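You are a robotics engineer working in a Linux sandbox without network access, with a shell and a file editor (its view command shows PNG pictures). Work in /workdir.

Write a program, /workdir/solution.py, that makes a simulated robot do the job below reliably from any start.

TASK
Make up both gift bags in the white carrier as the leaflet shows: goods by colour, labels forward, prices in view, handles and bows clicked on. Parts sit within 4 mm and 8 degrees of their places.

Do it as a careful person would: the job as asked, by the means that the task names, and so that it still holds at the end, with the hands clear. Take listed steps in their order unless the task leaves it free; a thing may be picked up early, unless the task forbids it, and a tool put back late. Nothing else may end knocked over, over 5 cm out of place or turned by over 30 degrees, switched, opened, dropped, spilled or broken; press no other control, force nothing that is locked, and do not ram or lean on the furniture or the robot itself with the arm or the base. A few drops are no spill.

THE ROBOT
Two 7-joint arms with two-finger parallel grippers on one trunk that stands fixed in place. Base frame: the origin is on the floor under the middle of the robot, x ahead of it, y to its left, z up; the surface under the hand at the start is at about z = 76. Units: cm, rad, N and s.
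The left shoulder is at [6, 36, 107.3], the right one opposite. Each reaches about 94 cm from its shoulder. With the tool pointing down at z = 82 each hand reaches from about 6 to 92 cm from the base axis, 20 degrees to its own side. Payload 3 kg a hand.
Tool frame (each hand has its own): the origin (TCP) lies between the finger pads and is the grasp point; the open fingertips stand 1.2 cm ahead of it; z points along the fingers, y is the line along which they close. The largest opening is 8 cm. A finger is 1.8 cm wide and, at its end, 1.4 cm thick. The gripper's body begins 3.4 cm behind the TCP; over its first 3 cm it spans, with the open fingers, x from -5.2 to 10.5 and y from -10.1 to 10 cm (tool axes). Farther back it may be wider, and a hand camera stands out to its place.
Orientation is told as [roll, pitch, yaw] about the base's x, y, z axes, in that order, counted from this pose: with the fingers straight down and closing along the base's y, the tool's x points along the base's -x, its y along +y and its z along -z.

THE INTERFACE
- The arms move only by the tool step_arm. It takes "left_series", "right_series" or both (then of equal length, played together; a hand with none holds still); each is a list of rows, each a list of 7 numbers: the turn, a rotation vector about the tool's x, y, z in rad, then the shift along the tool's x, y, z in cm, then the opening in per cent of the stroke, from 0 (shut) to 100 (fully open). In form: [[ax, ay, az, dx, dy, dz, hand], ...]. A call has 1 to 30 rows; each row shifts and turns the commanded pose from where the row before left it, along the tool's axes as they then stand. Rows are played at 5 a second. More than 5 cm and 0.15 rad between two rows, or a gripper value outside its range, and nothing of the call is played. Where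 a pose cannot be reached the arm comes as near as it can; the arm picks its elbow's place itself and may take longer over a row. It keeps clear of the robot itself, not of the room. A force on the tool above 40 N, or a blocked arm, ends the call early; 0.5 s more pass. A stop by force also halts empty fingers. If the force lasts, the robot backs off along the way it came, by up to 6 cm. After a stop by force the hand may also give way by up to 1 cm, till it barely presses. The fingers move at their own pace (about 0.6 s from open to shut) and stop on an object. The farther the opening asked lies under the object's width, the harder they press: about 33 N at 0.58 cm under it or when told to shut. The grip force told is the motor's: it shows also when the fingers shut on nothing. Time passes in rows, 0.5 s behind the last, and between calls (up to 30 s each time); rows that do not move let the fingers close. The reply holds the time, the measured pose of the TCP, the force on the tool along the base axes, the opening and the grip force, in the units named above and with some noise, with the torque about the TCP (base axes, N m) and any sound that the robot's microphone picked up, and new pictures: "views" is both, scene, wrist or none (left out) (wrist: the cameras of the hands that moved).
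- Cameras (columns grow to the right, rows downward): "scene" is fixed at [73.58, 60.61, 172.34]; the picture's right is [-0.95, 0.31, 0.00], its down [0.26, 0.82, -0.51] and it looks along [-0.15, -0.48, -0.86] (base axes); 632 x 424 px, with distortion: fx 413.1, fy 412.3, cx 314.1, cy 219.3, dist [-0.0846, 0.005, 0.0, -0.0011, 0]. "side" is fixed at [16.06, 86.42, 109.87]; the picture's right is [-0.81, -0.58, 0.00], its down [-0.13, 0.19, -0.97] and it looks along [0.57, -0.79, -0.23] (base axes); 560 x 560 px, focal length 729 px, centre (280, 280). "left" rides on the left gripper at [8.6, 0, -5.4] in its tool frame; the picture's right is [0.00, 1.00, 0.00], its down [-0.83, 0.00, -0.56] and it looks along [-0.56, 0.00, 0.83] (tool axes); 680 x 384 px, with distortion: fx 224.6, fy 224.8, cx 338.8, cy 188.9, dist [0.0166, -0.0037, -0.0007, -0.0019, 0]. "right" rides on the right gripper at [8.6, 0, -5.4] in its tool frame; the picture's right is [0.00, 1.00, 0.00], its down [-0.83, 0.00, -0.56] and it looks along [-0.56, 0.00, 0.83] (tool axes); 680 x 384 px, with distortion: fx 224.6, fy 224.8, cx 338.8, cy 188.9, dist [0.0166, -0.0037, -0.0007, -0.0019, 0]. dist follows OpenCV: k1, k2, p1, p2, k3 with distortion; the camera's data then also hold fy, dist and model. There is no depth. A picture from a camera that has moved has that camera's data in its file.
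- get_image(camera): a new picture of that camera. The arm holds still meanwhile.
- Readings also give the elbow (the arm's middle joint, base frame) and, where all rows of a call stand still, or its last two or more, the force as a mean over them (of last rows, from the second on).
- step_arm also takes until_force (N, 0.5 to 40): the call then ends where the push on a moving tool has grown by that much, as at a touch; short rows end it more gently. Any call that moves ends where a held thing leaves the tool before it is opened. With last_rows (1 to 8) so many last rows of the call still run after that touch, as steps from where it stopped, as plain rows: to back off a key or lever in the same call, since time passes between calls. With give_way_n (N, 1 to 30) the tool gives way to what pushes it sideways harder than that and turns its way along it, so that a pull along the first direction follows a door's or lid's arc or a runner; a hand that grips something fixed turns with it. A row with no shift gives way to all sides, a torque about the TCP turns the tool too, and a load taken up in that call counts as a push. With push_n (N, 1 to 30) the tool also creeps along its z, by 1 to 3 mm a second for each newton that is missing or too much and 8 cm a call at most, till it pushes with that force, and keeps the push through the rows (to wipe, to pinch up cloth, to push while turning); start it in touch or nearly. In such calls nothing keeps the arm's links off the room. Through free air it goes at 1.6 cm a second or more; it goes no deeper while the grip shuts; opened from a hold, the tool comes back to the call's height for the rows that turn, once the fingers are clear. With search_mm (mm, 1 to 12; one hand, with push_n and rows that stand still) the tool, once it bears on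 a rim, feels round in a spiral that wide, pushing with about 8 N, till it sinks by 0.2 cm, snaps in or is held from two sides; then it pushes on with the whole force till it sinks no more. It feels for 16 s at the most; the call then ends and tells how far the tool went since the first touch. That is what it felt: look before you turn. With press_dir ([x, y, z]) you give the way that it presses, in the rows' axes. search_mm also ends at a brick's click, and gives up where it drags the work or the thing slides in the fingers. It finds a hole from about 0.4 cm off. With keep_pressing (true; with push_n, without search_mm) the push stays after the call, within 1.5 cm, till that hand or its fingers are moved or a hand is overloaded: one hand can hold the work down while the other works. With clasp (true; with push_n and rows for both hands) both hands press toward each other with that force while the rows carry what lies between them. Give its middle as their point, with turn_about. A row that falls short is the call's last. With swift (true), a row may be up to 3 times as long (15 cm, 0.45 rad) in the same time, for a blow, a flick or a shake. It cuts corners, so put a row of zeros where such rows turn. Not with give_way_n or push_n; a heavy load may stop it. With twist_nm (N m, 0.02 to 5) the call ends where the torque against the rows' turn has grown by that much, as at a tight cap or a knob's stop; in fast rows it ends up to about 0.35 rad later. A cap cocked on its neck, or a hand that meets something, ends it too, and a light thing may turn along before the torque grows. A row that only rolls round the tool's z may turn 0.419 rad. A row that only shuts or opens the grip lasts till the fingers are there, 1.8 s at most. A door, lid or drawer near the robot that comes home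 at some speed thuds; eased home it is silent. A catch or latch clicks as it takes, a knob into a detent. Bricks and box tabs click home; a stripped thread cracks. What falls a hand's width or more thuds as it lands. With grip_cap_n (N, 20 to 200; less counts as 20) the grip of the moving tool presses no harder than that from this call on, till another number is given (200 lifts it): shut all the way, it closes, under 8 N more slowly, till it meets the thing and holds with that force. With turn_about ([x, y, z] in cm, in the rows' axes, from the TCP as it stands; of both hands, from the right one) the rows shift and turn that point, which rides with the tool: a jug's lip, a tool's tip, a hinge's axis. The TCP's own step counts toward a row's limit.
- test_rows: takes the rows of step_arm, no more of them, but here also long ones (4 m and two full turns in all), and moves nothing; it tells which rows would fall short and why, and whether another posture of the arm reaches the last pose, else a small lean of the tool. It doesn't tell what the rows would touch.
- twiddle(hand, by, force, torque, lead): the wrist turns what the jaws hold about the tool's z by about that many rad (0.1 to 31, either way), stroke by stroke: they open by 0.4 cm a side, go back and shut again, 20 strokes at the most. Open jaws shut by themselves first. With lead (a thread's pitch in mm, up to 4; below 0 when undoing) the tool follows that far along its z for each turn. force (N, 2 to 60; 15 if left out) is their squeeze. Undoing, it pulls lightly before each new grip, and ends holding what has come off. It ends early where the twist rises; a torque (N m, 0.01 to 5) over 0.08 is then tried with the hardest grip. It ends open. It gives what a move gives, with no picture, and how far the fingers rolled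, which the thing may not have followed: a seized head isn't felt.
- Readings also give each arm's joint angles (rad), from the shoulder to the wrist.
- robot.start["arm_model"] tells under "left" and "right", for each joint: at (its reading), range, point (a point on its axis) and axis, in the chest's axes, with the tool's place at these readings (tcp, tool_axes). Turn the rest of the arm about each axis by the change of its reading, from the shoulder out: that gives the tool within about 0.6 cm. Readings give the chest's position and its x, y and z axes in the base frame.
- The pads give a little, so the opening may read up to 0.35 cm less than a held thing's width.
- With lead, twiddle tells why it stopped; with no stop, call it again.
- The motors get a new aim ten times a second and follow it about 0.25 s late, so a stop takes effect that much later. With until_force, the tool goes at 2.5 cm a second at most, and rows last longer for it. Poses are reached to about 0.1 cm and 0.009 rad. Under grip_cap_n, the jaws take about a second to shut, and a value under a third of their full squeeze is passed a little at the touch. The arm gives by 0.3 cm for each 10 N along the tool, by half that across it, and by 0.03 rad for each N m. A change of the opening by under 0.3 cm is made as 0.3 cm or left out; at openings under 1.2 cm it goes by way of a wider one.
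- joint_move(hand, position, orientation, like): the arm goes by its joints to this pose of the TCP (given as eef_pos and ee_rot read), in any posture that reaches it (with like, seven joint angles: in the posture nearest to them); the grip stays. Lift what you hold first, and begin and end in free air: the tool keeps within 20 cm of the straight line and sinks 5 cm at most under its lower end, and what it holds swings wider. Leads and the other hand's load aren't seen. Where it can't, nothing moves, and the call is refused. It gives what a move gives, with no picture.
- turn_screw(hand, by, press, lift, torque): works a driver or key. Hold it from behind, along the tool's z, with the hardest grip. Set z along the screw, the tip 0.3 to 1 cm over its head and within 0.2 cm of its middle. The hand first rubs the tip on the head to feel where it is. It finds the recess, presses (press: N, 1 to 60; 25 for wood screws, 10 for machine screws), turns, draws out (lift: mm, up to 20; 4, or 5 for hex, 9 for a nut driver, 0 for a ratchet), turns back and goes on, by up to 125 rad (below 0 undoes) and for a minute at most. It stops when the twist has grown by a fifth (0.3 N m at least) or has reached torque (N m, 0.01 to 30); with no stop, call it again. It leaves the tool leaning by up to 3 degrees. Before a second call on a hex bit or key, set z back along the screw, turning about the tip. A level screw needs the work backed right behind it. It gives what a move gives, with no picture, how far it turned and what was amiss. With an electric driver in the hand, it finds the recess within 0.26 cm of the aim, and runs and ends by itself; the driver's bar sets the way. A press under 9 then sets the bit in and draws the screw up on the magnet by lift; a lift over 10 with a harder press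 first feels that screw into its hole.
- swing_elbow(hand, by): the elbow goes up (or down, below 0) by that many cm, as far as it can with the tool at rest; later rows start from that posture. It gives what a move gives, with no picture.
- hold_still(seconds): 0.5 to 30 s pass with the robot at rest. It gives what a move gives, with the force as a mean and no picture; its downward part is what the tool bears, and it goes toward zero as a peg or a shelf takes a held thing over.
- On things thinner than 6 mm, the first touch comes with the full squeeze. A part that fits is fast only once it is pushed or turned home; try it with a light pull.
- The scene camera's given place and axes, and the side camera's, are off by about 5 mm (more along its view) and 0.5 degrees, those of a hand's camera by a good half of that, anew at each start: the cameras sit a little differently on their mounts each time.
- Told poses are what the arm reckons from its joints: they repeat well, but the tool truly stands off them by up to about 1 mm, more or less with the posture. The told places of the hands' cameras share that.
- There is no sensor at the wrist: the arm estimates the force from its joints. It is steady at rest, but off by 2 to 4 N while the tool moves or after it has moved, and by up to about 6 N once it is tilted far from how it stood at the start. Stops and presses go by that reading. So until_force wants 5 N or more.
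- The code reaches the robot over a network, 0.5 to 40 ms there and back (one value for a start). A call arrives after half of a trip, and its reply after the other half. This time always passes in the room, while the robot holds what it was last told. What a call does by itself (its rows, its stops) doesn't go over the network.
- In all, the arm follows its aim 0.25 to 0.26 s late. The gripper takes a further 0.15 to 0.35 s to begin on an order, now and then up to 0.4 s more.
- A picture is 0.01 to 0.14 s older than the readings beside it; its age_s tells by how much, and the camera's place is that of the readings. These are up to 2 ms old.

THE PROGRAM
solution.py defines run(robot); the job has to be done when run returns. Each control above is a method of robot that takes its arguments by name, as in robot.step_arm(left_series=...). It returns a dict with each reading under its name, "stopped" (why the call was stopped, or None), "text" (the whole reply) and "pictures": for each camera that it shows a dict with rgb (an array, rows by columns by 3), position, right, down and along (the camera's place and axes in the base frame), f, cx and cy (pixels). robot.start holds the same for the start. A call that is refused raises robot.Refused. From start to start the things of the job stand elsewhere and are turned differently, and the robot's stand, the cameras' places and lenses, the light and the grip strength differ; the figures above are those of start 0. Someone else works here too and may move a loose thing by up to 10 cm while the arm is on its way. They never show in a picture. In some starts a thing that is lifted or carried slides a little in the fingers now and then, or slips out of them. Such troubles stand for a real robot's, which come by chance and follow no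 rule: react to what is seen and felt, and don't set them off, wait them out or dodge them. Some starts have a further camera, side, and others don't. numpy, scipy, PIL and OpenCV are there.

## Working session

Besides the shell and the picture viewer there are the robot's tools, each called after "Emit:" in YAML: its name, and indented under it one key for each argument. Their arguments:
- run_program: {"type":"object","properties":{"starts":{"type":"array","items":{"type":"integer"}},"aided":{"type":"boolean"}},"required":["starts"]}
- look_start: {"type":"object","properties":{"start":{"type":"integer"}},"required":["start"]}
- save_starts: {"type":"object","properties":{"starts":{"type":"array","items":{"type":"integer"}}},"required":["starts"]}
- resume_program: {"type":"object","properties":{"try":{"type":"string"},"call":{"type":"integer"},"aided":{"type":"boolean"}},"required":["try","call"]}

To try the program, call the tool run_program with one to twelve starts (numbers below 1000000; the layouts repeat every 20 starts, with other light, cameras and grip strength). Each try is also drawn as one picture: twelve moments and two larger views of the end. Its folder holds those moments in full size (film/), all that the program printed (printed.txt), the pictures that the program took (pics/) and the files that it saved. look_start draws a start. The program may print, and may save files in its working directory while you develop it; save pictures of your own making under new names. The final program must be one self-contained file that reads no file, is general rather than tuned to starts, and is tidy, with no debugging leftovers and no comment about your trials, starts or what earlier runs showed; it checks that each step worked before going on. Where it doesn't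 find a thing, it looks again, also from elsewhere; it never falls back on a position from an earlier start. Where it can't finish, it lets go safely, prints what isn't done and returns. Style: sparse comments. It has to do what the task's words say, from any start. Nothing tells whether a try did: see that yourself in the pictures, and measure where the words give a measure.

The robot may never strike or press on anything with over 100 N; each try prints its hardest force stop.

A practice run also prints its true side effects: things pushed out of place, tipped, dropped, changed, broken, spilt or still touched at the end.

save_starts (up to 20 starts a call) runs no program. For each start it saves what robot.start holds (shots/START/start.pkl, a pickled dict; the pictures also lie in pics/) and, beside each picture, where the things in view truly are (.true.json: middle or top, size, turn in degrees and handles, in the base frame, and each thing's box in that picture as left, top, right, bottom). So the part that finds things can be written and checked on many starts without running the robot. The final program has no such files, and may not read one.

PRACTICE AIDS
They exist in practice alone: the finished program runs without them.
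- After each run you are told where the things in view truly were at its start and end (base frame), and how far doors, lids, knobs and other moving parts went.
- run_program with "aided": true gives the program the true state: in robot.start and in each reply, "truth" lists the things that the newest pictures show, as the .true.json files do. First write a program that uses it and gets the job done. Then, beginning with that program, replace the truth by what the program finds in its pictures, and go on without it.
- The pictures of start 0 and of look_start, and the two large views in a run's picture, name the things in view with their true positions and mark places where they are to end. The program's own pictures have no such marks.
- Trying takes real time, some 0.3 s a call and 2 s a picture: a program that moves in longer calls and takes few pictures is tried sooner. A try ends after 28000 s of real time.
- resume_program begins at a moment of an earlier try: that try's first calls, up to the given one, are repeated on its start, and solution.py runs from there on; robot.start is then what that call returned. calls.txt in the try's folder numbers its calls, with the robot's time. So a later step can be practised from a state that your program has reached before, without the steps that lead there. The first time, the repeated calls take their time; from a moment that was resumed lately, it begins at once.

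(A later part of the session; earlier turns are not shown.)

```bash
cd /workdir && cat src/a_geom.py src/c_parts.py
```

```text
import base64
import itertools
import zlib
from collections import namedtuple
from functools import lru_cache

import cv2
import numpy as np
from scipy.optimize import least_squares
from scipy.spatial import ConvexHull, cKDTree
from scipy.spatial.transform import Rotation

HANDS = ("left", "right")
COLOURS = ("purple", "orange")
TABLE = 76.0
EX, EY, EZ = np.eye(3)


# ---------------------------------------------------------------- frames

def frame(p=(0, 0, 0), R=None):
    T = np.eye(4)
    T[:3, 3] = p
    if R is not None:
        T[:3, :3] = R
    return T


def shift(x=0.0, y=0.0, z=0.0):
    return frame((x, y, z))


def spin(vector):
    return cv2.Rodrigues(np.asarray(vector, float))[0]


def turn(axis, degrees):
    return frame(R=spin(np.asarray(axis, float) * np.radians(degrees)))


def twist(x):
    return frame(x[:3], spin(x[3:]))


def inv(T):
    return frame(-T[:3, :3].T @ T[:3, 3], T[:3, :3].T)


def apply(T, points):
    return np.asarray(points, float) @ T[:3, :3].T + T[:3, 3]


def moved(T, by):
    return frame(T[:3, 3] + by, T[:3, :3])


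def rotvec(R):
    return Rotation.from_matrix(R[..., :3, :3]).as_rotvec()


def apart(A, B):
    """Distance (cm) and angle (degrees) between two frames."""
    return np.linalg.norm(A[:3, 3] - B[:3, 3]), np.degrees(np.linalg.norm(rotvec(inv(A) @ B)))


def unit(v):
    v = np.asarray(v, float)
    return v / np.maximum(np.linalg.norm(v, axis=-1, keepdims=True), 1e-9)


def heading(v):
    return np.degrees(np.arctan2(v[1], v[0]))


def upright(x, y, z, yaw):
    return shift(x, y, z) @ turn(EZ, yaw)


DOWN = turn(EY, 180)


# ---------------------------------------------------------------- arm kinematics

SHOULDER = {"left": np.array([6.0, 36.0, 107.3]), "right": np.array([6.0, -36.0, 107.3])}
JOINT_SIGN = {"left": np.array([-1.0, 1, -1, 1, -1, 1, -1]), "right": np.ones(7)}
JOINT_LOW = np.array([-2.862, -1.728, -2.862, 0.47, -2.862, -0.576, -3.648])
JOINT_HIGH = np.array([2.862, 1.728, 2.862, 3.037, 2.862, 3.124, 2.077])
LINKS = np.array([[0, 0, 0], [0, 0, 0], [8.25, 0, 31.6], [-8.25, 0, 38.4], [0, 0, 0], [-8.8, 0, 20.7], [0, 0, 0]])
LEVER = 30.0


def chain(hand, q):
    """Tool frames, joint points and joint axes for a batch of postures."""
    n = len(q)
    R, p = np.tile(np.eye(3), (n, 1, 1)), np.tile(SHOULDER[hand], (n, 1))
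    points, axes = np.empty((n, 7, 3)), np.empty((n, 7, 3))
    a = q * JOINT_SIGN[hand]
    cos, sin = np.cos(a)[..., None], np.sin(a)[..., None]
    for j in range(7):
        k, u, v = (1, 2, 0) if j % 2 else (2, 0, 1)
        points[:, j], axes[:, j] = p, R[:, :, k] * JOINT_SIGN[hand][j]
        R[:, :, u], R[:, :, v] = (cos[:, j] * R[:, :, u] + sin[:, j] * R[:, :, v],
                                  cos[:, j] * R[:, :, v] - sin[:, j] * R[:, :, u])
        p = p + R @ LINKS[j]
    T = np.tile(np.eye(4), (n, 1, 1))
    T[:, :3, :3], T[:, :3, 3] = R, p
    return T, points, axes


def solve_arm(hand, goals, q, rounds, margin=0.02):
    """Damped least squares from postures q; returns the postures and which goals they meet."""
    q = np.array(q, float)
    low, high = JOINT_LOW + margin, JOINT_HIGH - margin
    for i in range(rounds + 1):
        T, points, axes = chain(hand, q)
        error = np.hstack([(goals[:, :3, 3] - T[:, :3, 3]) / LEVER,
                           rotvec(goals[:, :3, :3] @ T[:, :3, :3].transpose(0, 2, 1))])
        size = np.linalg.norm(error, axis=1)
        if i == rounds or (i > 1 and size.max() < 1e-3):
            break
        J = np.concatenate([np.cross(axes, T[:, None, :3, 3] - points) / LEVER, axes], 2).transpose(0, 2, 1)
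        wish = (np.clip(low + 0.4 - q, 0, None) - np.clip(q - high + 0.4, 0, None)) * 0.3
        wish[:, 2] -= 0.05 * q[:, 2]
        wish *= i < rounds - 3
        back = J.transpose(0, 2, 1) @ np.linalg.inv(J @ J.transpose(0, 2, 1) + 2e-3 * np.eye(6))
        step = wish + (back @ (error - (J @ wish[..., None])[..., 0])[..., None])[..., 0]
        q = np.clip(q + step / np.maximum(1, np.abs(step).max(1, keepdims=True) / 0.4), low, high)
    return q, size < 4e-3


def postures(hand, goals, margin=0.02):
    """Elbow-up postures for a batch of tool frames, and which of them are within reach."""
    goals = np.asarray(goals)
    side = JOINT_SIGN[hand][0]
    offset = goals[:, :3, 3] - 20.7 * goals[:, :3, 2] - SHOULDER[hand]
    q = np.tile([0.0, 0.35, 0.0, 1.7, 0.0, 1.1, 0.0], (len(goals), 1))
    q[:, 0] = np.arctan2(offset[:, 1], offset[:, 0]) * side
    change = Rotation.from_matrix(chain(hand, q)[0][:, :3, :3].transpose(0, 2, 1) @ goals[:, :3, :3]).as_quat()
    roll = 2 * np.arctan2(change[:, 2], change[:, 3]) * side
    q[:, 6] = np.clip((roll + 0.785 + np.pi) % (2 * np.pi) - np.pi - 0.785, JOINT_LOW[6], JOINT_HIGH[6])
    return solve_arm(hand, goals, q, 40, margin)


# ---------------------------------------------------------------- the hand and the parts
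# A part's frame has x to its right, y to its back and z up, from the middle of its foot.

CAMERA = frame((8.6, 0, -5.4), np.array([[0, 1, 0], [-0.8264, 0, -0.5632], [-0.5632, 0, 0.8264]]).T)


def mirrored(levels):
    return [(x * a, y * b, z) for x, y, z in levels for a in (-1, 1) for b in (-1, 1)]


PALM = Shape([Solid(mirrored([(1.9, 10.2, -3.4), (3.2, 10.3, -8), (3.2, 10.3, -10.5)]), BULK),
              box((-5.3, 0), (-1.5, 1.5), (-9.5, -4.2)), box((8.75, 10.7), (-1.5, 1.5), (-8.1, -4.4)),
              rod((3, 0, -10), (9, 0, -7.2), 0.9, BULK, 6), lathe([(4.7, -10), (5.2, -29)], BULK, 8),
              rod((0, 0, -14), (-6.3, -6.3, -14), 3.2, BULK, 6)], step=1.3)


@lru_cache(None)
def fingers(opening):
    levels = ((0.9, 1.4, 1.2), (1.0, 1.55, -0.7), (1.05, 2.6, -2.6), (1.05, 2.6, -3.5))
    return Shape([Solid([(x, side * (opening / 2 + y), z) for half, thick, z in levels
                         for x in (-half, half) for y in (0, thick)], BULK) for side in (-1, 1)], step=0.4)


def oblong(xs, ys, z):
    return [(xs[0], ys[0], z), (xs[1], ys[0], z), (xs[1], ys[1], z), (xs[0], ys[1], z)]


def tote_shape():
    solids = [box((-6.45, 6.45), (-5.35, 5.35), (0, 0.2), TINT), box((-6.15, 6.15), (-5.05, 0.05), (0.2, 7), TINT),
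              box((-6.15, 6.15), (0, 5.05), (0.2, 3.5), TINT)]
    octagon = [(x - 2.6, y + 2.62, 3.5) for x, y in ((3.4, 1.15), (2.15, 2.4), (-2.15, 2.4), (-3.4, 1.15),
                                                     (-3.4, -1.15), (-2.15, -2.4), (2.15, -2.4), (3.4, -1.15))]
    marks = [mark(corners, EZ) for corners in (octagon, ring(3.65, 2.6, 3.5, 2.4, 40), oblong((2.75, 6.05), (-4.6, -4.2), 7),
                                               oblong((-6.1, 2.35), (-5, -0.25), 7))]
    for s in (-1, 1):
        for zs, look in (((8.85, 9.5), TINT), ((0.2, 8.85), CLEAR)):
            solids += [box((s * 6.15, s * 6.45), (-5.35, 5.35), zs, look), box((-6.45, 6.45), (s * 5.05, s * 5.35), zs, look)]
        solids.append(box((s * 6.44, s * 7.8), (-0.78, 0.78), (5.7, 9.15), TINT))
        marks.append(mark(ring(s * 7.1, 0, 9.15, 0.45, 10), EZ))
    return Shape(solids, marks)


def carrier_shape():
    solids = [box((-16.5, 16.5), (s * 5.62, s * 6.6), (0, 2.4), PLAIN) for s in (-1, 1)]
    solids += [box(xs, (-6.6, 6.6), (0, 2.4), PLAIN) for xs in ((-16.5, -15.52), (-2.1, 2.1), (15.52, 16.5))]
    return Shape(solids + [box((-16, 16), (-6, 6), (0, 0.4))], prints=[Print("carrier", 0.15, 2.25, flat(-6.6))], step=0.8)


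def handle_shape():
    arc = [(2.6 + 4.5 * np.cos(a), 0, 11.6 + 4.5 * np.sin(a)) for a in np.linspace(0, np.pi / 2, 9)]
    half = np.array([(7.1, 0, 0)] + arc)
    line = np.vstack([half, half[::-1] * (-1, 1, 1)])
    return Shape([rod(a, b, 0.3, TINT) for a, b in zip(line, line[1:])], step=0.4)


def gel_shape():
    prints = [Print(colour + " gel", 0.1, 11.8, wrapped(3.3, 2.25), colour) for colour in COLOURS]
    return Shape([lathe([(1.82, 13.9), (1.82, 16.85), (1.7, 17)], TINT),
                  lathe([(2.6, 0.2), (3.15, 1.1), (3.2, 2.0), (3.2, 11.2), (2.7, 12.7)], TINT, squash=0.675),
                  lathe([(2.7, 0), (3.3, 1), (3.3, 12), (2, 13.9)], CLEAR, 16, 0.69)],
                 prints=prints + [Print("gel back", 0.1, 7.8, wrapped(-3.3, -2.25))])


def mist_shape():
    return Shape([lathe([(2.15, 0.2), (2.15, 13.7)], TINT), lathe([(1.17, 15.0), (1.17, 16.65)], PLAIN),
                  lathe([(0.6, 17.2), (0.6, 18.7)], PLAIN, 16),
                  lathe([(2.25, 0), (2.25, 14.3), (1.6, 15)], CLEAR, 16), lathe([(1.6, 15), (1.6, 19.4)], CLEAR, 16)],
                 prints=[Print(colour + " mist", 0.1, 13.4, wrapped(2.25, 2.25), colour) for colour in COLOURS])


LEAF = [(-3.2, 1.4, 3), (-3.5, 1.3, 4), (-3.6, 1.3, 5), (-3.4, 1.3, 6), (-3.0, 1.3, 7), (-2.3, 1.4, 8), (-1.6, 1.2, 9)]


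def pouf_shape():
    rings = [ring(-0.2, 0.05, 4.52 + 4.45 * np.sin(a), 3.5 * np.cos(a) ** 0.89, 24, 0.6 / np.cos(a) ** 0.22)
             for a in np.linspace(-1.45, 1.45, 13)]
    leaf = [(x + dx, y, z) for x, _, z in LEAF[:5] + [(-3.2, 0, 8.8), (-1.4, 0, 9.5)] for dx in (-0.3, 0.3) for y in (0.6, 2)]
    return Shape([Solid(np.vstack(rings), TINT), Solid(leaf, BULK)])


def bow_shape():
    clip = [box((-0.9, 0.9), ys, zs, TINT) for ys, zs in (((-0.58, 0.58), (1.15, 2.7)), ((-0.58, -0.36), (0, 1.15)),
                                                          ((0.36, 0.58), (0, 1.15)))]
    lobes = [Solid(corners.reshape(-1, 3) * 0.04 - (4.5, 4.5, 0), TINT) for corners in pattern("bow")]
    return Shape(clip + lobes + [box((-0.5, 0.5), (-1.1, 0.6), (2.6, 3.7))], step=0.4)


def flag_shape():
    return Shape([box((-2.1, 2.1), (-0.1, 0.1), (5.5, 9.5), PLAIN), box((-1.5, 1.5), (-0.1, 0.1), (0, 5.5), PLAIN)],
                 prints=[Print("flag", 0.1, 9.3, flat(-0.1))], step=0.4)


def leaflet_shape():
    return Shape([Solid([(x, y, z) for x in (-21, 21) for y, z in ((0, 0), (7.4, 29.6), (11.5, 0))], BULK)],
                 prints=[Print("leaflet", 0.4, 30, flat(0, 14))], step=1.2)


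def tray_shape():
    solids = [box((-13.3, 13.3), (-12.5, 12.5), (0, 0.8), PLAIN)]
    for y in (-9.4, -1.8):
        solids += [box((4.3, 13.3), (y + s * 2.4, y + s * 2.7), (0.8, 3), PLAIN) for s in (-1, 1)]
        solids += [box(xs, (y - 2.7, y + 2.7), (0.8, 3), PLAIN) for xs in ((4.3, 4.6), (13, 13.3))]
    for y in (5.2, 10.7):
        solids.append(box((7.3, 11.7), (y - 0.65, y + 0.65), (0.8, 2.3), PLAIN))
    return Shape(solids, step=0.7)


def board_shape():
    solids = [box((-13, 13), (-14.75, 14.75), (0, 0.8), PLAIN)]
    solids += [box((x - 1, x + 1), (y - 1, y + 1), (0.8, 4.8), PLAIN) for x in (-7.1, 7.1) for y in (7, 12.5)]
    solids += [box((-9.7, -6.7), (y - 0.3, y + 0.3), (0.8, 2.7), PLAIN) for y in (-10.35, -2.85)]
    return Shape(solids, step=0.5)


SHAPES = {"tray": tray_shape(), "board": board_shape(), "leaflet": leaflet_shape(), "carrier": carrier_shape(),
          "tote": tote_shape(), "flag": flag_shape(), "pouf": pouf_shape(), "gel": gel_shape(), "mist": mist_shape(),
          "handle": handle_shape(), "bow": bow_shape()}
FLAG_SLOTS, HANDLE_SLOTS = [shift(9.5, y, 0) for y in (5.2, 10.7)], [shift(0, y, 0) for y in (7, 12.5)]


class Thing:
    """A thing on the table, in a hand (its holder) or in another thing (its host)."""

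    def __init__(self, kind, colour=None, pose=None, shape=None):
        self.kind, self.colour, self.pose, self.shape = kind, colour, pose, shape or SHAPES[kind]
        self.name = f"{colour} {kind}" if colour else kind
        self.prints = [p for p in self.shape.prints if p.colour in (None, colour)]
        self.holder, self.host, self.guests, self.faced = None, None, [], True

    @property
    def middle(self):
        return apply(self.pose, self.shape.middle)

    def put(self, pose):
        for guest in self.guests:
            guest.put(pose @ inv(self.pose) @ guest.pose)
        self.pose = pose
        if self.holder:
            self.holder.grip = inv(self.holder.pose) @ pose

    def lodge(self, host):
        if self.host:
            self.host.guests.remove(self)
        self.host = host
        if host:
            host.guests.append(self)
```

```bash
cd /workdir && cat src/g_motion.py src/h_plan.py
```

```text
# ---------------------------------------------------------------- moving the arms

class Trouble(Exception):
    """A step did not go as meant."""


class Arm:
    def __init__(self, name):
        self.name, self.side, self.lens = name, 1 if name == "left" else -1, Lens()
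        self.home = upright(40, 44 * self.side, 112, 0) @ DOWN
        self.opening = 8.0
        self.aim = self.pose = self.joints = self.width = self.force = self.other = None
        self.load = self.grip = self.grasp = None

    def bodies(self):
        return [(fingers(round(self.width, 1)), self.pose), (PALM, self.pose)]


def links(hand, q):
    """Tool frames, and the centres of balls that fill the arm behind the hand."""
    T, points, axes = chain(hand, q)
    elbow, wrist, across = points[:, 3], points[:, 5], axes[:, 5]
    balls = [wrist + t * (elbow - wrist) + s * 6 * (1 - t) * across for t in (0, 0.2, 0.4) for s in (-1, 0, 1)]
    balls += [wrist + t * (elbow - wrist) for t in (0.6, 0.8, 1)] + [(wrist + T[:, :3, 3] - 20.7 * T[:, :3, 2]) / 2]
    return T, np.stack(balls, 1)


def strain(q):
    """How awkward postures are: near a joint's end, or with the forearm rolled far."""
    near = np.clip(0.5 - np.minimum(q - JOINT_LOW, JOINT_HIGH - q), 0, None)
    return 10 * (near ** 2).sum(-1) + 0.25 * q[..., 4] ** 2 + 0.3 * q[..., 2] ** 2


class Space:
    """All that one arm has to keep clear of, as points."""
    BALL = 6.5

    def __init__(self, things, arm, other=None):
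        """The other arm is given as its tool frame, posture and opening."""
        self.arm, clouds = arm, [apply(t.pose, t.shape.skin) for t in things]
        self.balls = None
        if other:
            clouds += [apply(other[0], shape.skin) for shape in (PALM, fingers(round(other[2], 1)))]
            self.balls = links(arm.other.name, other[1][None])[1][0]
        self.points = np.vstack(clouds)
        self.tree = cKDTree(self.points)

    def near(self, T, shape):
        return self.points[self.tree.query_ball_point(apply(T, shape.middle), shape.radius + 2, return_sorted=False)]

    def room(self, T, shape):
        """The clearance of a body, up to 3 cm."""
        room = min(shape.clearance(T, self.near(T, shape)), apply(T, shape.corners)[:, 2].min() - TABLE)
        if self.balls is not None:
            room = min(room, shape.clearance(T, self.balls, self.BALL + 4) - self.BALL - 1)
        return room

    def arm_room(self, q):
        balls = links(self.arm.name, q)[1]
        room = np.minimum(self.tree.query(balls, distance_upper_bound=self.BALL + 5)[0], balls[..., 2] - TABLE)
        if self.balls is not None:
            room = np.minimum(room, np.linalg.norm(balls[:, :, None] - self.balls, axis=3).min(2) - self.BALL - 3)
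        return room.min(1) - self.BALL

    def hand_room(self, T, opening, load=None):
        room = min(self.room(T, PALM), self.room(T, fingers(round(opening, 1))))
        return min(room, self.room(T @ load[1], load[0])) if load else room


def pace(frames):
    """The running count of rows that a chain of frames needs."""
    far = np.linalg.norm(np.diff(frames[:, :3, 3], axis=0), axis=1) / 4.0
    wide = np.linalg.norm(rotvec(frames[:-1, :3, :3].transpose(0, 2, 1) @ frames[1:, :3, :3]), axis=1) / 0.125
    return np.r_[0, np.cumsum(np.maximum(far, wide) + 1e-6)]


def eased(rows):
    """Fractions of the way for a move of so many rows, with a gentle start and end."""
    steps = np.ones(int(rows) + 2)
    steps[[0, -1]] = 0.5
    return np.cumsum(steps) / steps.sum()


def between(A, B, fractions):
    turning = rotvec(inv(A) @ B)
    return [frame(A[:3, 3] + f * (B[:3, 3] - A[:3, 3]), A[:3, :3] @ spin(f * turning)) for f in fractions]


def route(arm, goal, posture, space):
    """Tool frames to the goal along straight legs in joint space that touch nothing, or None."""
    lifts = np.array([(0, 0, 0), (0, 0, 6), (0, 0, 14), (-10, 0, 5), (-12, 0, 14), (-22, 8 * arm.side, 22), (0, 0, 24)])
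    outs, ins = (solve_arm(arm.name, np.array([moved(T, by) for by in (*lifts, -9 * T[:3, 2])]), np.tile(q, (8, 1)), 15)[0]
                 for T, q in ((arm.aim, arm.joints), (goal, posture)))
    outs[0], ins[0] = arm.joints, posture
    home = postures(arm.name, [arm.home])[0][0]
    ways = [(arm.joints, a, *via, b, posture) for a in outs for b in ins for via in ((), (home,))]
    load = arm.load and (arm.load.shape, arm.grip)
    opening = max(arm.opening, arm.width)
    ends = [(T[:3, 3], min(space.hand_room(T, opening, load), space.arm_room(q[None])[0]))
            for T, q in ((arm.aim, arm.joints), (goal, posture))]
    if ends[1][1] < -0.3:
        return None
    legs = {}

    def leg(a, b):
        key = a.tobytes() + b.tobytes()
        if key not in legs:
            fine = np.linspace(0, 1, 40)
            rows = pace(chain(arm.name, a + fine[:, None] * (b - a))[0])
            q = a + np.interp(np.linspace(0, rows[-1], int(2 * rows[-1]) + 2), rows, fine)[:, None] * (b - a)
            frames = chain(arm.name, q)[0]
            need = np.min([np.full(len(q), 2.0)] + [room - 0.15 + 0.2 * np.linalg.norm(frames[:, :3, 3] - p, axis=1)
                                                    for p, room in ends], 0)
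            free = (space.arm_room(q) >= need).all() and all(
                space.hand_room(frames[i], opening, load) >= need[i] for i in np.argsort(np.arange(len(q)) % 4))
            at = np.interp(eased(rows[-1]) * rows[-1], rows, fine)
            legs[key] = list(chain(arm.name, a + at[:, None] * (b - a))[0]) if free else None
        return legs[key]

    weight = np.array([2.5, 2.5, 1, 2, 0.7, 1, 0.7])
    for way in sorted(ways, key=lambda w: np.linalg.norm(np.diff(w, axis=0) * weight, axis=1).sum()):
        pairs = [(a, b) for a, b in zip(way, way[1:]) if np.abs(a - b).max() > 1e-6]
        if all(leg(a, b) for a, b in pairs):
            return [T for a, b in pairs for T in leg(a, b)][:-1] + [goal]
    return None


class Rig:
    """The two arms, their cameras, and the things known to be about them."""

    def __init__(self, robot):
        self.robot, self.things, self.fences, self.overview = robot, [], [], []
        self.left, self.right = self.arms = [Arm(h) for h in HANDS]
        self.left.other, self.right.other = self.right, self.left
        self.read(robot.start)
        for arm in self.arms:
            arm.aim = arm.pose

    def read(self, reply):
        self.reply = reply
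        for arm in self.arms:
            R = Rotation.from_euler("xyz", reply[arm.name + "_ee_rot"]).as_matrix() @ DOWN[:3, :3]
            arm.pose, arm.joints = frame(reply[arm.name + "_eef_pos"], R), np.array(reply[arm.name + "_joint angles"])
            arm.width, arm.force = reply[arm.name + "_grip_width"], np.array(reply[arm.name + "_ft_force"])
            if arm.load:
                arm.load.pose = arm.pose @ arm.grip

    def known(self, *but):
        return [t for t in self.things if t.pose is not None and t not in but]

    def space(self, arm, *but, alone=False, also=()):
        other = None if alone else (arm.other.pose, arm.other.joints, arm.other.width)
        return Space([*self.known(arm.load, *but), *self.fences, *also], arm, other)

    def play(self, arm, path, still=0, **options):
        """Leads the tool through these frames; returns why it stopped early, or None."""
        frames = [arm.aim, *path] + [path[-1] if path else arm.aim] * still
        rows = [[*rotvec(D), *D[:3, 3], arm.opening / 0.08] for D in (inv(A) @ B for A, B in zip(frames, frames[1:]))]
        for i in range(0, len(rows), 30):
            self.read(self.robot.step_arm(**{arm.name + "_series": np.array(rows[i:i + 30]).tolist()}, **options))
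            arm.aim = frames[min(i + 30, len(rows))]
            far, wide = apart(arm.pose, arm.aim)
            if "push_n" in options:
                arm.aim = arm.pose
            elif self.reply["stopped"] or far > 1.5 or wide > 5:
                arm.aim = arm.pose
                return self.reply["stopped"] or "the pose was not reached"
        return None

    def slide(self, arm, goal, speed=10.0, **options):
        """A straight move at so many cm a second."""
        far, wide = apart(arm.aim, goal)
        return self.play(arm, between(arm.aim, goal, eased(max(5 * far / speed, wide / 6))), **options)

    def creep(self, arm, goal, speed=4.0, **options):
        """A straight move that makes up for how far the tool now stands from its aim."""
        return self.slide(arm, goal @ inv(arm.pose) @ arm.aim, speed, **options)

    def must(self, stop):
        if stop:
            raise Trouble(stop)

    def reach(self, arm, goal, posture=None, still=2):
        """Moves round all that is known, if there is a way; tells whether there was."""
        if np.less(apart(arm.aim, goal), (0.01, 0.1)).all():
            return True
        path = route(arm, goal, postures(arm.name, [goal])[0][0] if posture is None else posture, self.space(arm))
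        if path is not None:
            self.must(self.play(arm, path, still))
        return path is not None

    def travel(self, arm, goal):
        """Like reach, but sends the other hand home if it is in the way."""
        if not self.reach(arm, goal) and not (self.park(arm.other) and self.reach(arm, goal)):
            raise Trouble(f"no free way for the {arm.name} hand")

    def park(self, arm):
        if not self.reach(arm, arm.home, still=0):
            return False
        easy = postures(arm.name, [arm.home])[0][0]
        if np.abs(arm.joints - easy).max() > 0.7 and not arm.load:
            self.read(self.robot.joint_move(hand=arm.name, position=arm.home[:3, 3].tolist(),
                                            orientation=[0, 0, 0], like=easy.tolist()))
            arm.aim = arm.pose
        return True

    def set_jaws(self, arm, opening, **options):
        arm.opening = float(np.clip(opening, 0, 8))
        return self.play(arm, [], 2, **options)

    def shoot(self, arm):
        picture = self.robot.get_image(camera=arm.name)["pictures"][arm.name]
        return View(picture, arm.lens, arm.bodies()[:1] + arm.other.bodies())


def facing(eye, target, roll=0.0, raised=0.0):
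    """The tool frame whose camera looks from the eye to the target, seen so many degrees clear of the fingers."""
    along = unit(np.subtract(target, eye))
    right = unit(np.cross(EZ, along))
    return frame(eye, np.array([right, np.cross(along, right), along]).T) @ turn(EZ, roll) @ turn(EX, -raised) @ inv(CAMERA)


# ---------------------------------------------------------------- ways to hold each part

# The tool's frame in the part's, the width held, the opening to come with, a cost, and whether it serves to seat the part.
Grasp = namedtuple("Grasp", "frame width opening cost seats")
STANDOFF = 6.0


def pinches(centre, closing, approach, tilts, width, opening, cost=0.0, seats=True, back=0.0):
    """Both ways round, and tilted about the line along which the fingers close."""
    found = []
    for tilt, side in itertools.product(tilts, (1, -1)):
        y, z = side * unit(closing), spin(unit(closing) * np.radians(tilt)) @ unit(approach)
        T = frame(np.array(centre) - back * z, np.array([np.cross(y, z), y, z]).T)
        found.append(Grasp(T, width, opening, cost + (tilt / 50) ** 2, seats))
    return found


def fan(limit, step=15):
    return np.arange(-limit, limit + 1, step)


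def bottle_pinches(height, width, girth, angles):
    found = []
    for a in range(0, 180, 15):
        found += pinches((0, 0, height), turn(EZ, a)[:3, 0], -EZ, fan(60), width, width + 2.2)
    for a in angles:
        across, toward = turn(EZ, a)[:3, :2].T
        for z in (8, 11):
            found += pinches((0, 0, z), across, toward - 0.27 * EZ, fan(15), girth, min(8, girth + 1.6), 1, False, 0.5)
    return found


@lru_cache(None)
def grasps(kind):
    found = []
    if kind == "tote":
        for s in (-1, 1):
            for y in (-2.2, 2.2):
                found += pinches((s * 6.3, y, 8.6), EX, -EZ, fan(45), 0.3, 2.2, 0.2)
            found += pinches((0, s * 5.2, 8.6), EY, -EZ, fan(45), 0.3, 2.2)
    elif kind == "flag":
        found += pinches((0, 0, 8), EX, -EZ, fan(60, 7.5), 4.2, 6.0, back=0.2)
        found += pinches((0, 0, 8), EY, -EZ, fan(90), 0.2, 2.0, back=0.5)
        found += pinches((0, 0, 3.8), EY, EZ, (-90, -60, 60, 90), 0.2, 2.0, seats=False)
    elif kind == "pouf":
        found += pinches((0, 0, 6.9), EY, -EZ, fan(45), 3.4, 5.2, back=0.9)
    elif kind == "gel":
        found += bottle_pinches(15.4, 3.6, 6.6, (0, 180))
    elif kind == "mist":
        found += bottle_pinches(17.5, 3.1, 4.5, range(0, 360, 15))
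    elif kind == "handle":
        for a in fan(45):
            R = turn(EX, a)[:3, :3]
            found += pinches((0, 0, 16.1), R @ EY, R @ -EZ, fan(45), 0.6, 2.4, (a / 50) ** 2)
        for s in (-1, 1):
            for a in fan(45):
                R = turn(EZ, a)[:3, :3]
                found += pinches((s * 7.1, 0, 9), R @ EY, R @ (-s * EX), fan(30), 0.6, 2.4, 0.5 + (a / 50) ** 2, False)
            found += pinches((s * 5.78, 0, 14.78), EY, (-s, 0, -1), fan(45), 0.6, 2.4, 0.2, False)
    elif kind == "bow":
        found += pinches((0, 0, 4.6), EY, -EZ, fan(90), 3.3, 5.4, back=0.9)
        for s in (-1, 1):
            found += pinches((s * 2.2, 0, 4), EY, -s * EX, fan(30), 3.0, 5.4, 0.5, False, 0.3)
            for back in (0, 0.5, 1.0):
                found += pinches((0, 0, 0.15), EX, (0, s, 0.4), fan(40, 10), 1.8, 3.2, 0.3 + back, False, back)
            for x, z, width, lean, back in itertools.product((-2.2, 2.2), (4.1,), (5.3,), (-10, 10), (0, 0.6)):
                R = turn(EX, lean)[:3, :3]
                found += pinches((x, 0, z), R @ EZ, s * R @ EY, fan(30), width, 7.0, 0.8 + back, False, back)
            for lean, back in itertools.product((-10, 10), (-0.5, 0)):
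                R = turn(EX, lean)[:3, :3]
                found += pinches((0, 0, 3.5), R @ EZ, s * R @ EY, fan(45), 7.0, 8.0, 1.5 + back, False, back)
    skin = SHAPES[kind].skin
    return [g for g in found if fingers(g.opening).clearance(g.frame, skin) > 0.1 and PALM.clearance(g.frame, skin) > 0.15]


def holds(options, pose, rise, space, slack=0.0):
    """For each grasp, the cost to one arm of holding the part at this pose and lifting it; infinite if it can't."""
    hand, cost = space.arm.name, np.full(len(options), np.inf)
    tools = pose @ np.array([g.frame for g in options]).reshape(-1, 4, 4)
    index = np.nonzero((np.linalg.norm(tools[:, :3, 3] - 20.7 * tools[:, :3, 2] - SHOULDER[hand], axis=1) < 81)
                       & (tools[:, 2, 2] < 0.3))[0]
    if not len(index):
        return cost
    tools, margin = tools[index], 0.08 - 0.06 * slack
    q, ok = postures(hand, tools, margin)
    worst, room = strain(q), space.arm_room(q)
    for others in (shift(0, 0, rise) @ tools, tools @ shift(0, 0, -STANDOFF)):
        p, also = solve_arm(hand, others, q, 12, margin)
        ok, worst, room = ok & also, np.maximum(worst, strain(p)), np.minimum(room, space.arm_room(p))
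    for i, T, awkward in zip(*(column[ok & (room > 0.5 - slack)] for column in (index, tools, worst))):
        tips = min(space.room(T @ shift(0, 0, -d), fingers(options[i].opening)) for d in (0, 2, 4)) + 0.3 * slack
        palm = tips > 0.12 and min(space.room(U, PALM) for U in (T, T @ shift(0, 0, -3), T @ shift(0, 0, -STANDOFF),
                                                                 moved(T, (0, 0, rise / 2)), moved(T, (0, 0, rise))))
        if tips > 0.12 and palm > 0.5 - 0.4 * slack:
            cost[i] = options[i].cost + awkward + 0.15 / tips + 0.8 / max(palm, 0.5)
    return cost


def passable(given, taken):
    """Whether one hand can come to a grasp, and the other leave its own, without the two touching."""
    if given.frame[:3, 2] @ taken.frame[:3, 2] > 0.3 or apart(given.frame, taken.frame)[0] < 2:
        return False
    for fixed, moving in ((given, taken), (taken, given)):
        tips, palm = (apply(fixed.frame, s.skin) for s in (fingers(round(fixed.width, 1)), PALM))
        for T in (moving.frame, moving.frame @ shift(0, 0, -2), moving.frame @ shift(0, 0, -STANDOFF)):
            if PALM.clearance(T, np.vstack([tips, palm])) < 1 or fingers(moving.opening).clearance(T, palm) < 1 or \
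                    min(fingers(round(w, 1)).clearance(T, tips) for w in (moving.opening, moving.width)) < 0.45:
                return False
    return True


# ---------------------------------------------------------------- planning a part's way to its seat

# Where each part sits in its host; how high it is lifted from the table, and how high above its seat it is lined up.
SEAT = {"flag": shift(4.42, -4.4, 4), "pouf": shift(-1.9, -2.6, 3.5), "gel": shift(-2.62, 2.6, 0.3),
        "mist": shift(3.66, 2.6, 0.3), "handle": shift(0, 0, 5.6), "bow": shift(0, 0, 15.2)}
POCKETS = shift(-8.8, 0, 0.4), shift(8.8, 0, 0.4)
LIFT = {"tote": 3, "flag": 3, "pouf": 3.5, "gel": 2.5, "mist": 2.5, "handle": 5.5, "bow": 3}
HOVER = {"tote": 3.2, "flag": 6.6, "pouf": 7.2, "gel": 10.4, "mist": 10.4, "handle": 4.8, "bow": 2.6}

# What to do next with a part held so: "seat" it, "rest" it at a pose, or "pass" it at a pose to the other hand's grasp.
Step = namedtuple("Step", "cost arm grasp action pose taken", defaults=(None, None))


def lift_of(part):
    return (HOVER if part.host else LIFT)[part.kind]


class Plan:
    """The cheapest way to bring a part to its goal: directly, by way of the table, or from hand to hand."""

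    def __init__(self, rig, part, goal, shunned=()):
        self.rig, self.part, self.options = rig, part, list(grasps(part.kind))
        self.spaces = [rig.space(arm, part, alone=True) for arm in rig.arms]
        if part.holder:
            self.options.append(part.holder.grasp._replace(frame=inv(part.holder.grip)))
        every = np.ones((2, len(self.options)), bool)
        if part.holder:
            every[1 - rig.arms.index(part.holder), -1] = False
            self.now = np.where(every & (np.arange(every.shape[1]) == every.shape[1] - 1), 0, np.inf)
        else:
            self.now = self.holds(part.pose, lift_of(part), every & [g.seats or part.kind in ("bow", "handle", "flag")
                                                                     or not standing(part.pose) for g in self.options])
            for arm, grasp in shunned:
                self.now[rig.arms.index(arm)] += [2 * (g is grasp) for g in self.options]
        self.last = self.holds(goal, HOVER[part.kind], every & [g.seats for g in self.options])

    def holds(self, pose, rise, wanted):
        cost, count = np.full(wanted.shape, np.inf), len(grasps(self.part.kind))
        for row, space, wish in zip(cost, self.spaces, wanted):
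            for slack, index in enumerate((np.nonzero(wish[:count])[0], count + np.nonzero(wish[count:])[0])):
                row[index] = holds([self.options[i] for i in index], pose, rise, space, slack)
        return cost

    def step(self, costs, extra, *action):
        k, i = np.unravel_index(costs.argmin(), costs.shape)
        return Step(costs[k, i] + extra, self.rig.arms[k], self.options[i], *action)

    def best(self):
        step = self.step(self.now + self.last, 0, "seat")
        if self.part.holder:
            self.last[:, -1] = np.inf
        if step.cost > (np.inf if self.part.holder else 6) or np.isinf(step.cost):
            ways = self.rests() if self.part.kind in ("tote", "gel", "mist", "pouf") else self.passes()
            step = min([step, *ways], key=lambda s: s.cost)
        return step if np.isfinite(step.cost) else None

    def rests(self):
        wanted = np.isfinite(self.now) | np.isfinite(self.last)
        for place in free_places(self.rig, self.part, self.spaces[0]) if np.isfinite(self.now).any() else ():
            steps = []
            for pose in (upright(*place, yaw) for yaw in range(-180, 180, 45)):
                if self.spaces[0].room(moved(pose, (0, 0, 2)), self.part.shape) > 1.5:
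                    there = self.holds(pose, LIFT[self.part.kind], wanted)
                    steps.append(self.step(self.now + there, 3 + (there + self.last).min(), "rest", pose))
            yield from steps
            if any(s.cost < 10 for s in steps):
                return

    def passes(self):
        options, count, ways = self.options, len(grasps(self.part.kind)), []
        fits = lru_cache(None)(lambda i, j: passable(options[i], options[j]))
        first, last = ([[i for i in np.argsort(row)[:14] if np.isfinite(row[i])] for row in costs] for costs in (self.now, self.last))
        for k in (0, 1):
            ways += [(self.now[k, i] + self.last[1 - k, j] + 3, k, i, j) for i in first[k] for j in last[1 - k]]
            ways += [(self.now[k, i] + self.last[k, j] + options[m].cost + 7, k, i, m, j)
                     for i in first[k] for j in last[k] for m in range(count)]
        meet = lru_cache(None)(lambda k, i, j: self.meeting(k, options[i], options[j]))
        for cost, k, *chain in sorted(ways):
            pairs = list(zip(chain, chain[1:]))
            if all(fits(*pair) for pair in pairs) and all(meet((k + n) % 2, *pair) is not None for n, pair in enumerate(pairs)):
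                yield Step(cost, self.rig.arms[k], options[chain[0]], "pass", meet(k, *pairs[0]), options[chain[1]])
                return
            if meet.cache_info().currsize > 25:
                return

    def meeting(self, k, given, taken):
        """A pose of the part in free air at which both arms hold it with ease."""
        turns = Rotation.random(500, random_state=1).as_matrix()
        ways = turns @ np.array([given.frame[:3, 2], taken.frame[:3, 2]])[::1 - 2 * k].T
        turns = turns[np.argsort(ways[:, 1, 0] - ways[:, 1, 1] + 0.6 * ways[:, 2].sum(1) - 0.6 * ways[:, 0].sum(1))[:90]]
        middle = (given.frame[:3, 3] + taken.frame[:3, 3]) / 2
        for place in ((58, 0, 103), (52, 0, 108)):
            poses = np.array([frame(place - R @ middle, R) for R in turns])
            cost, balls = np.zeros(len(poses)), []
            sides = ((self.spaces[k], given), (self.spaces[1 - k], taken))
            for space, grasp in sides:
                q, ok = postures(space.arm.name, poses @ grasp.frame)
                away, also = solve_arm(space.arm.name, poses @ grasp.frame @ shift(0, 0, -STANDOFF), q, 12)
                cost += np.where(ok & also & (space.arm_room(q) > 2), np.maximum(strain(q), strain(away)), np.inf)
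                balls.append(links(space.arm.name, q)[1])
            cost[np.linalg.norm(balls[0][:, :, None] - balls[1][:, None], axis=3).min((1, 2)) < 2 * Space.BALL + 6] = np.inf
            for i in np.argsort(cost)[:np.isfinite(cost).sum()]:
                if all(space.hand_room(poses[i] @ grasp.frame @ shift(0, 0, -d), grasp.opening) > 2
                       for space, grasp in sides for d in (0, STANDOFF)) and self.spaces[0].room(poses[i], self.part.shape) > 2:
                    return poses[i]
        return None


def free_places(rig, part, space):
    """Places of bare tablecloth with room for a part to stand, the handiest first."""
    places = np.array([(x, y, TABLE) for x in np.arange(50, 80, 2.0) for y in np.arange(-30, 31, 2.0)])
    size = np.abs(part.shape.corners[:, :2]).max()
    rims = (places[:, None] + ring(0, 0, 0, size + 1.5, 8)).reshape(-1, 3)
    bare, seen = np.zeros(len(rims)), np.zeros(len(rims))
    for view in rig.overview:
        shown = view.shows(rims) & (unit(view.pose[:3, 3] - rims)[:, 2] > 0.9)
        bare, seen = bare + shown * (sample(view.pale, view.project(rims)[None])[0] > 0.6), seen + shown
    room = space.tree.query(places + (0, 0, 1))[0] - size
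    cost = np.abs(places[:, 1]) / 10 + np.abs(places[:, 0] - 62) / 10 + 3 / np.clip(room, 0.1, 6)
    cost[(bare <= 0.6 * seen).reshape(len(places), -1).any(1) | (room < 1)] = np.inf
    order = np.argsort(cost)[:np.isfinite(cost).sum()]
    return [T[:3, 3] for T in distinct([frame(p) for p in places[order]], (0, 0, 0), 4, 7)]
```

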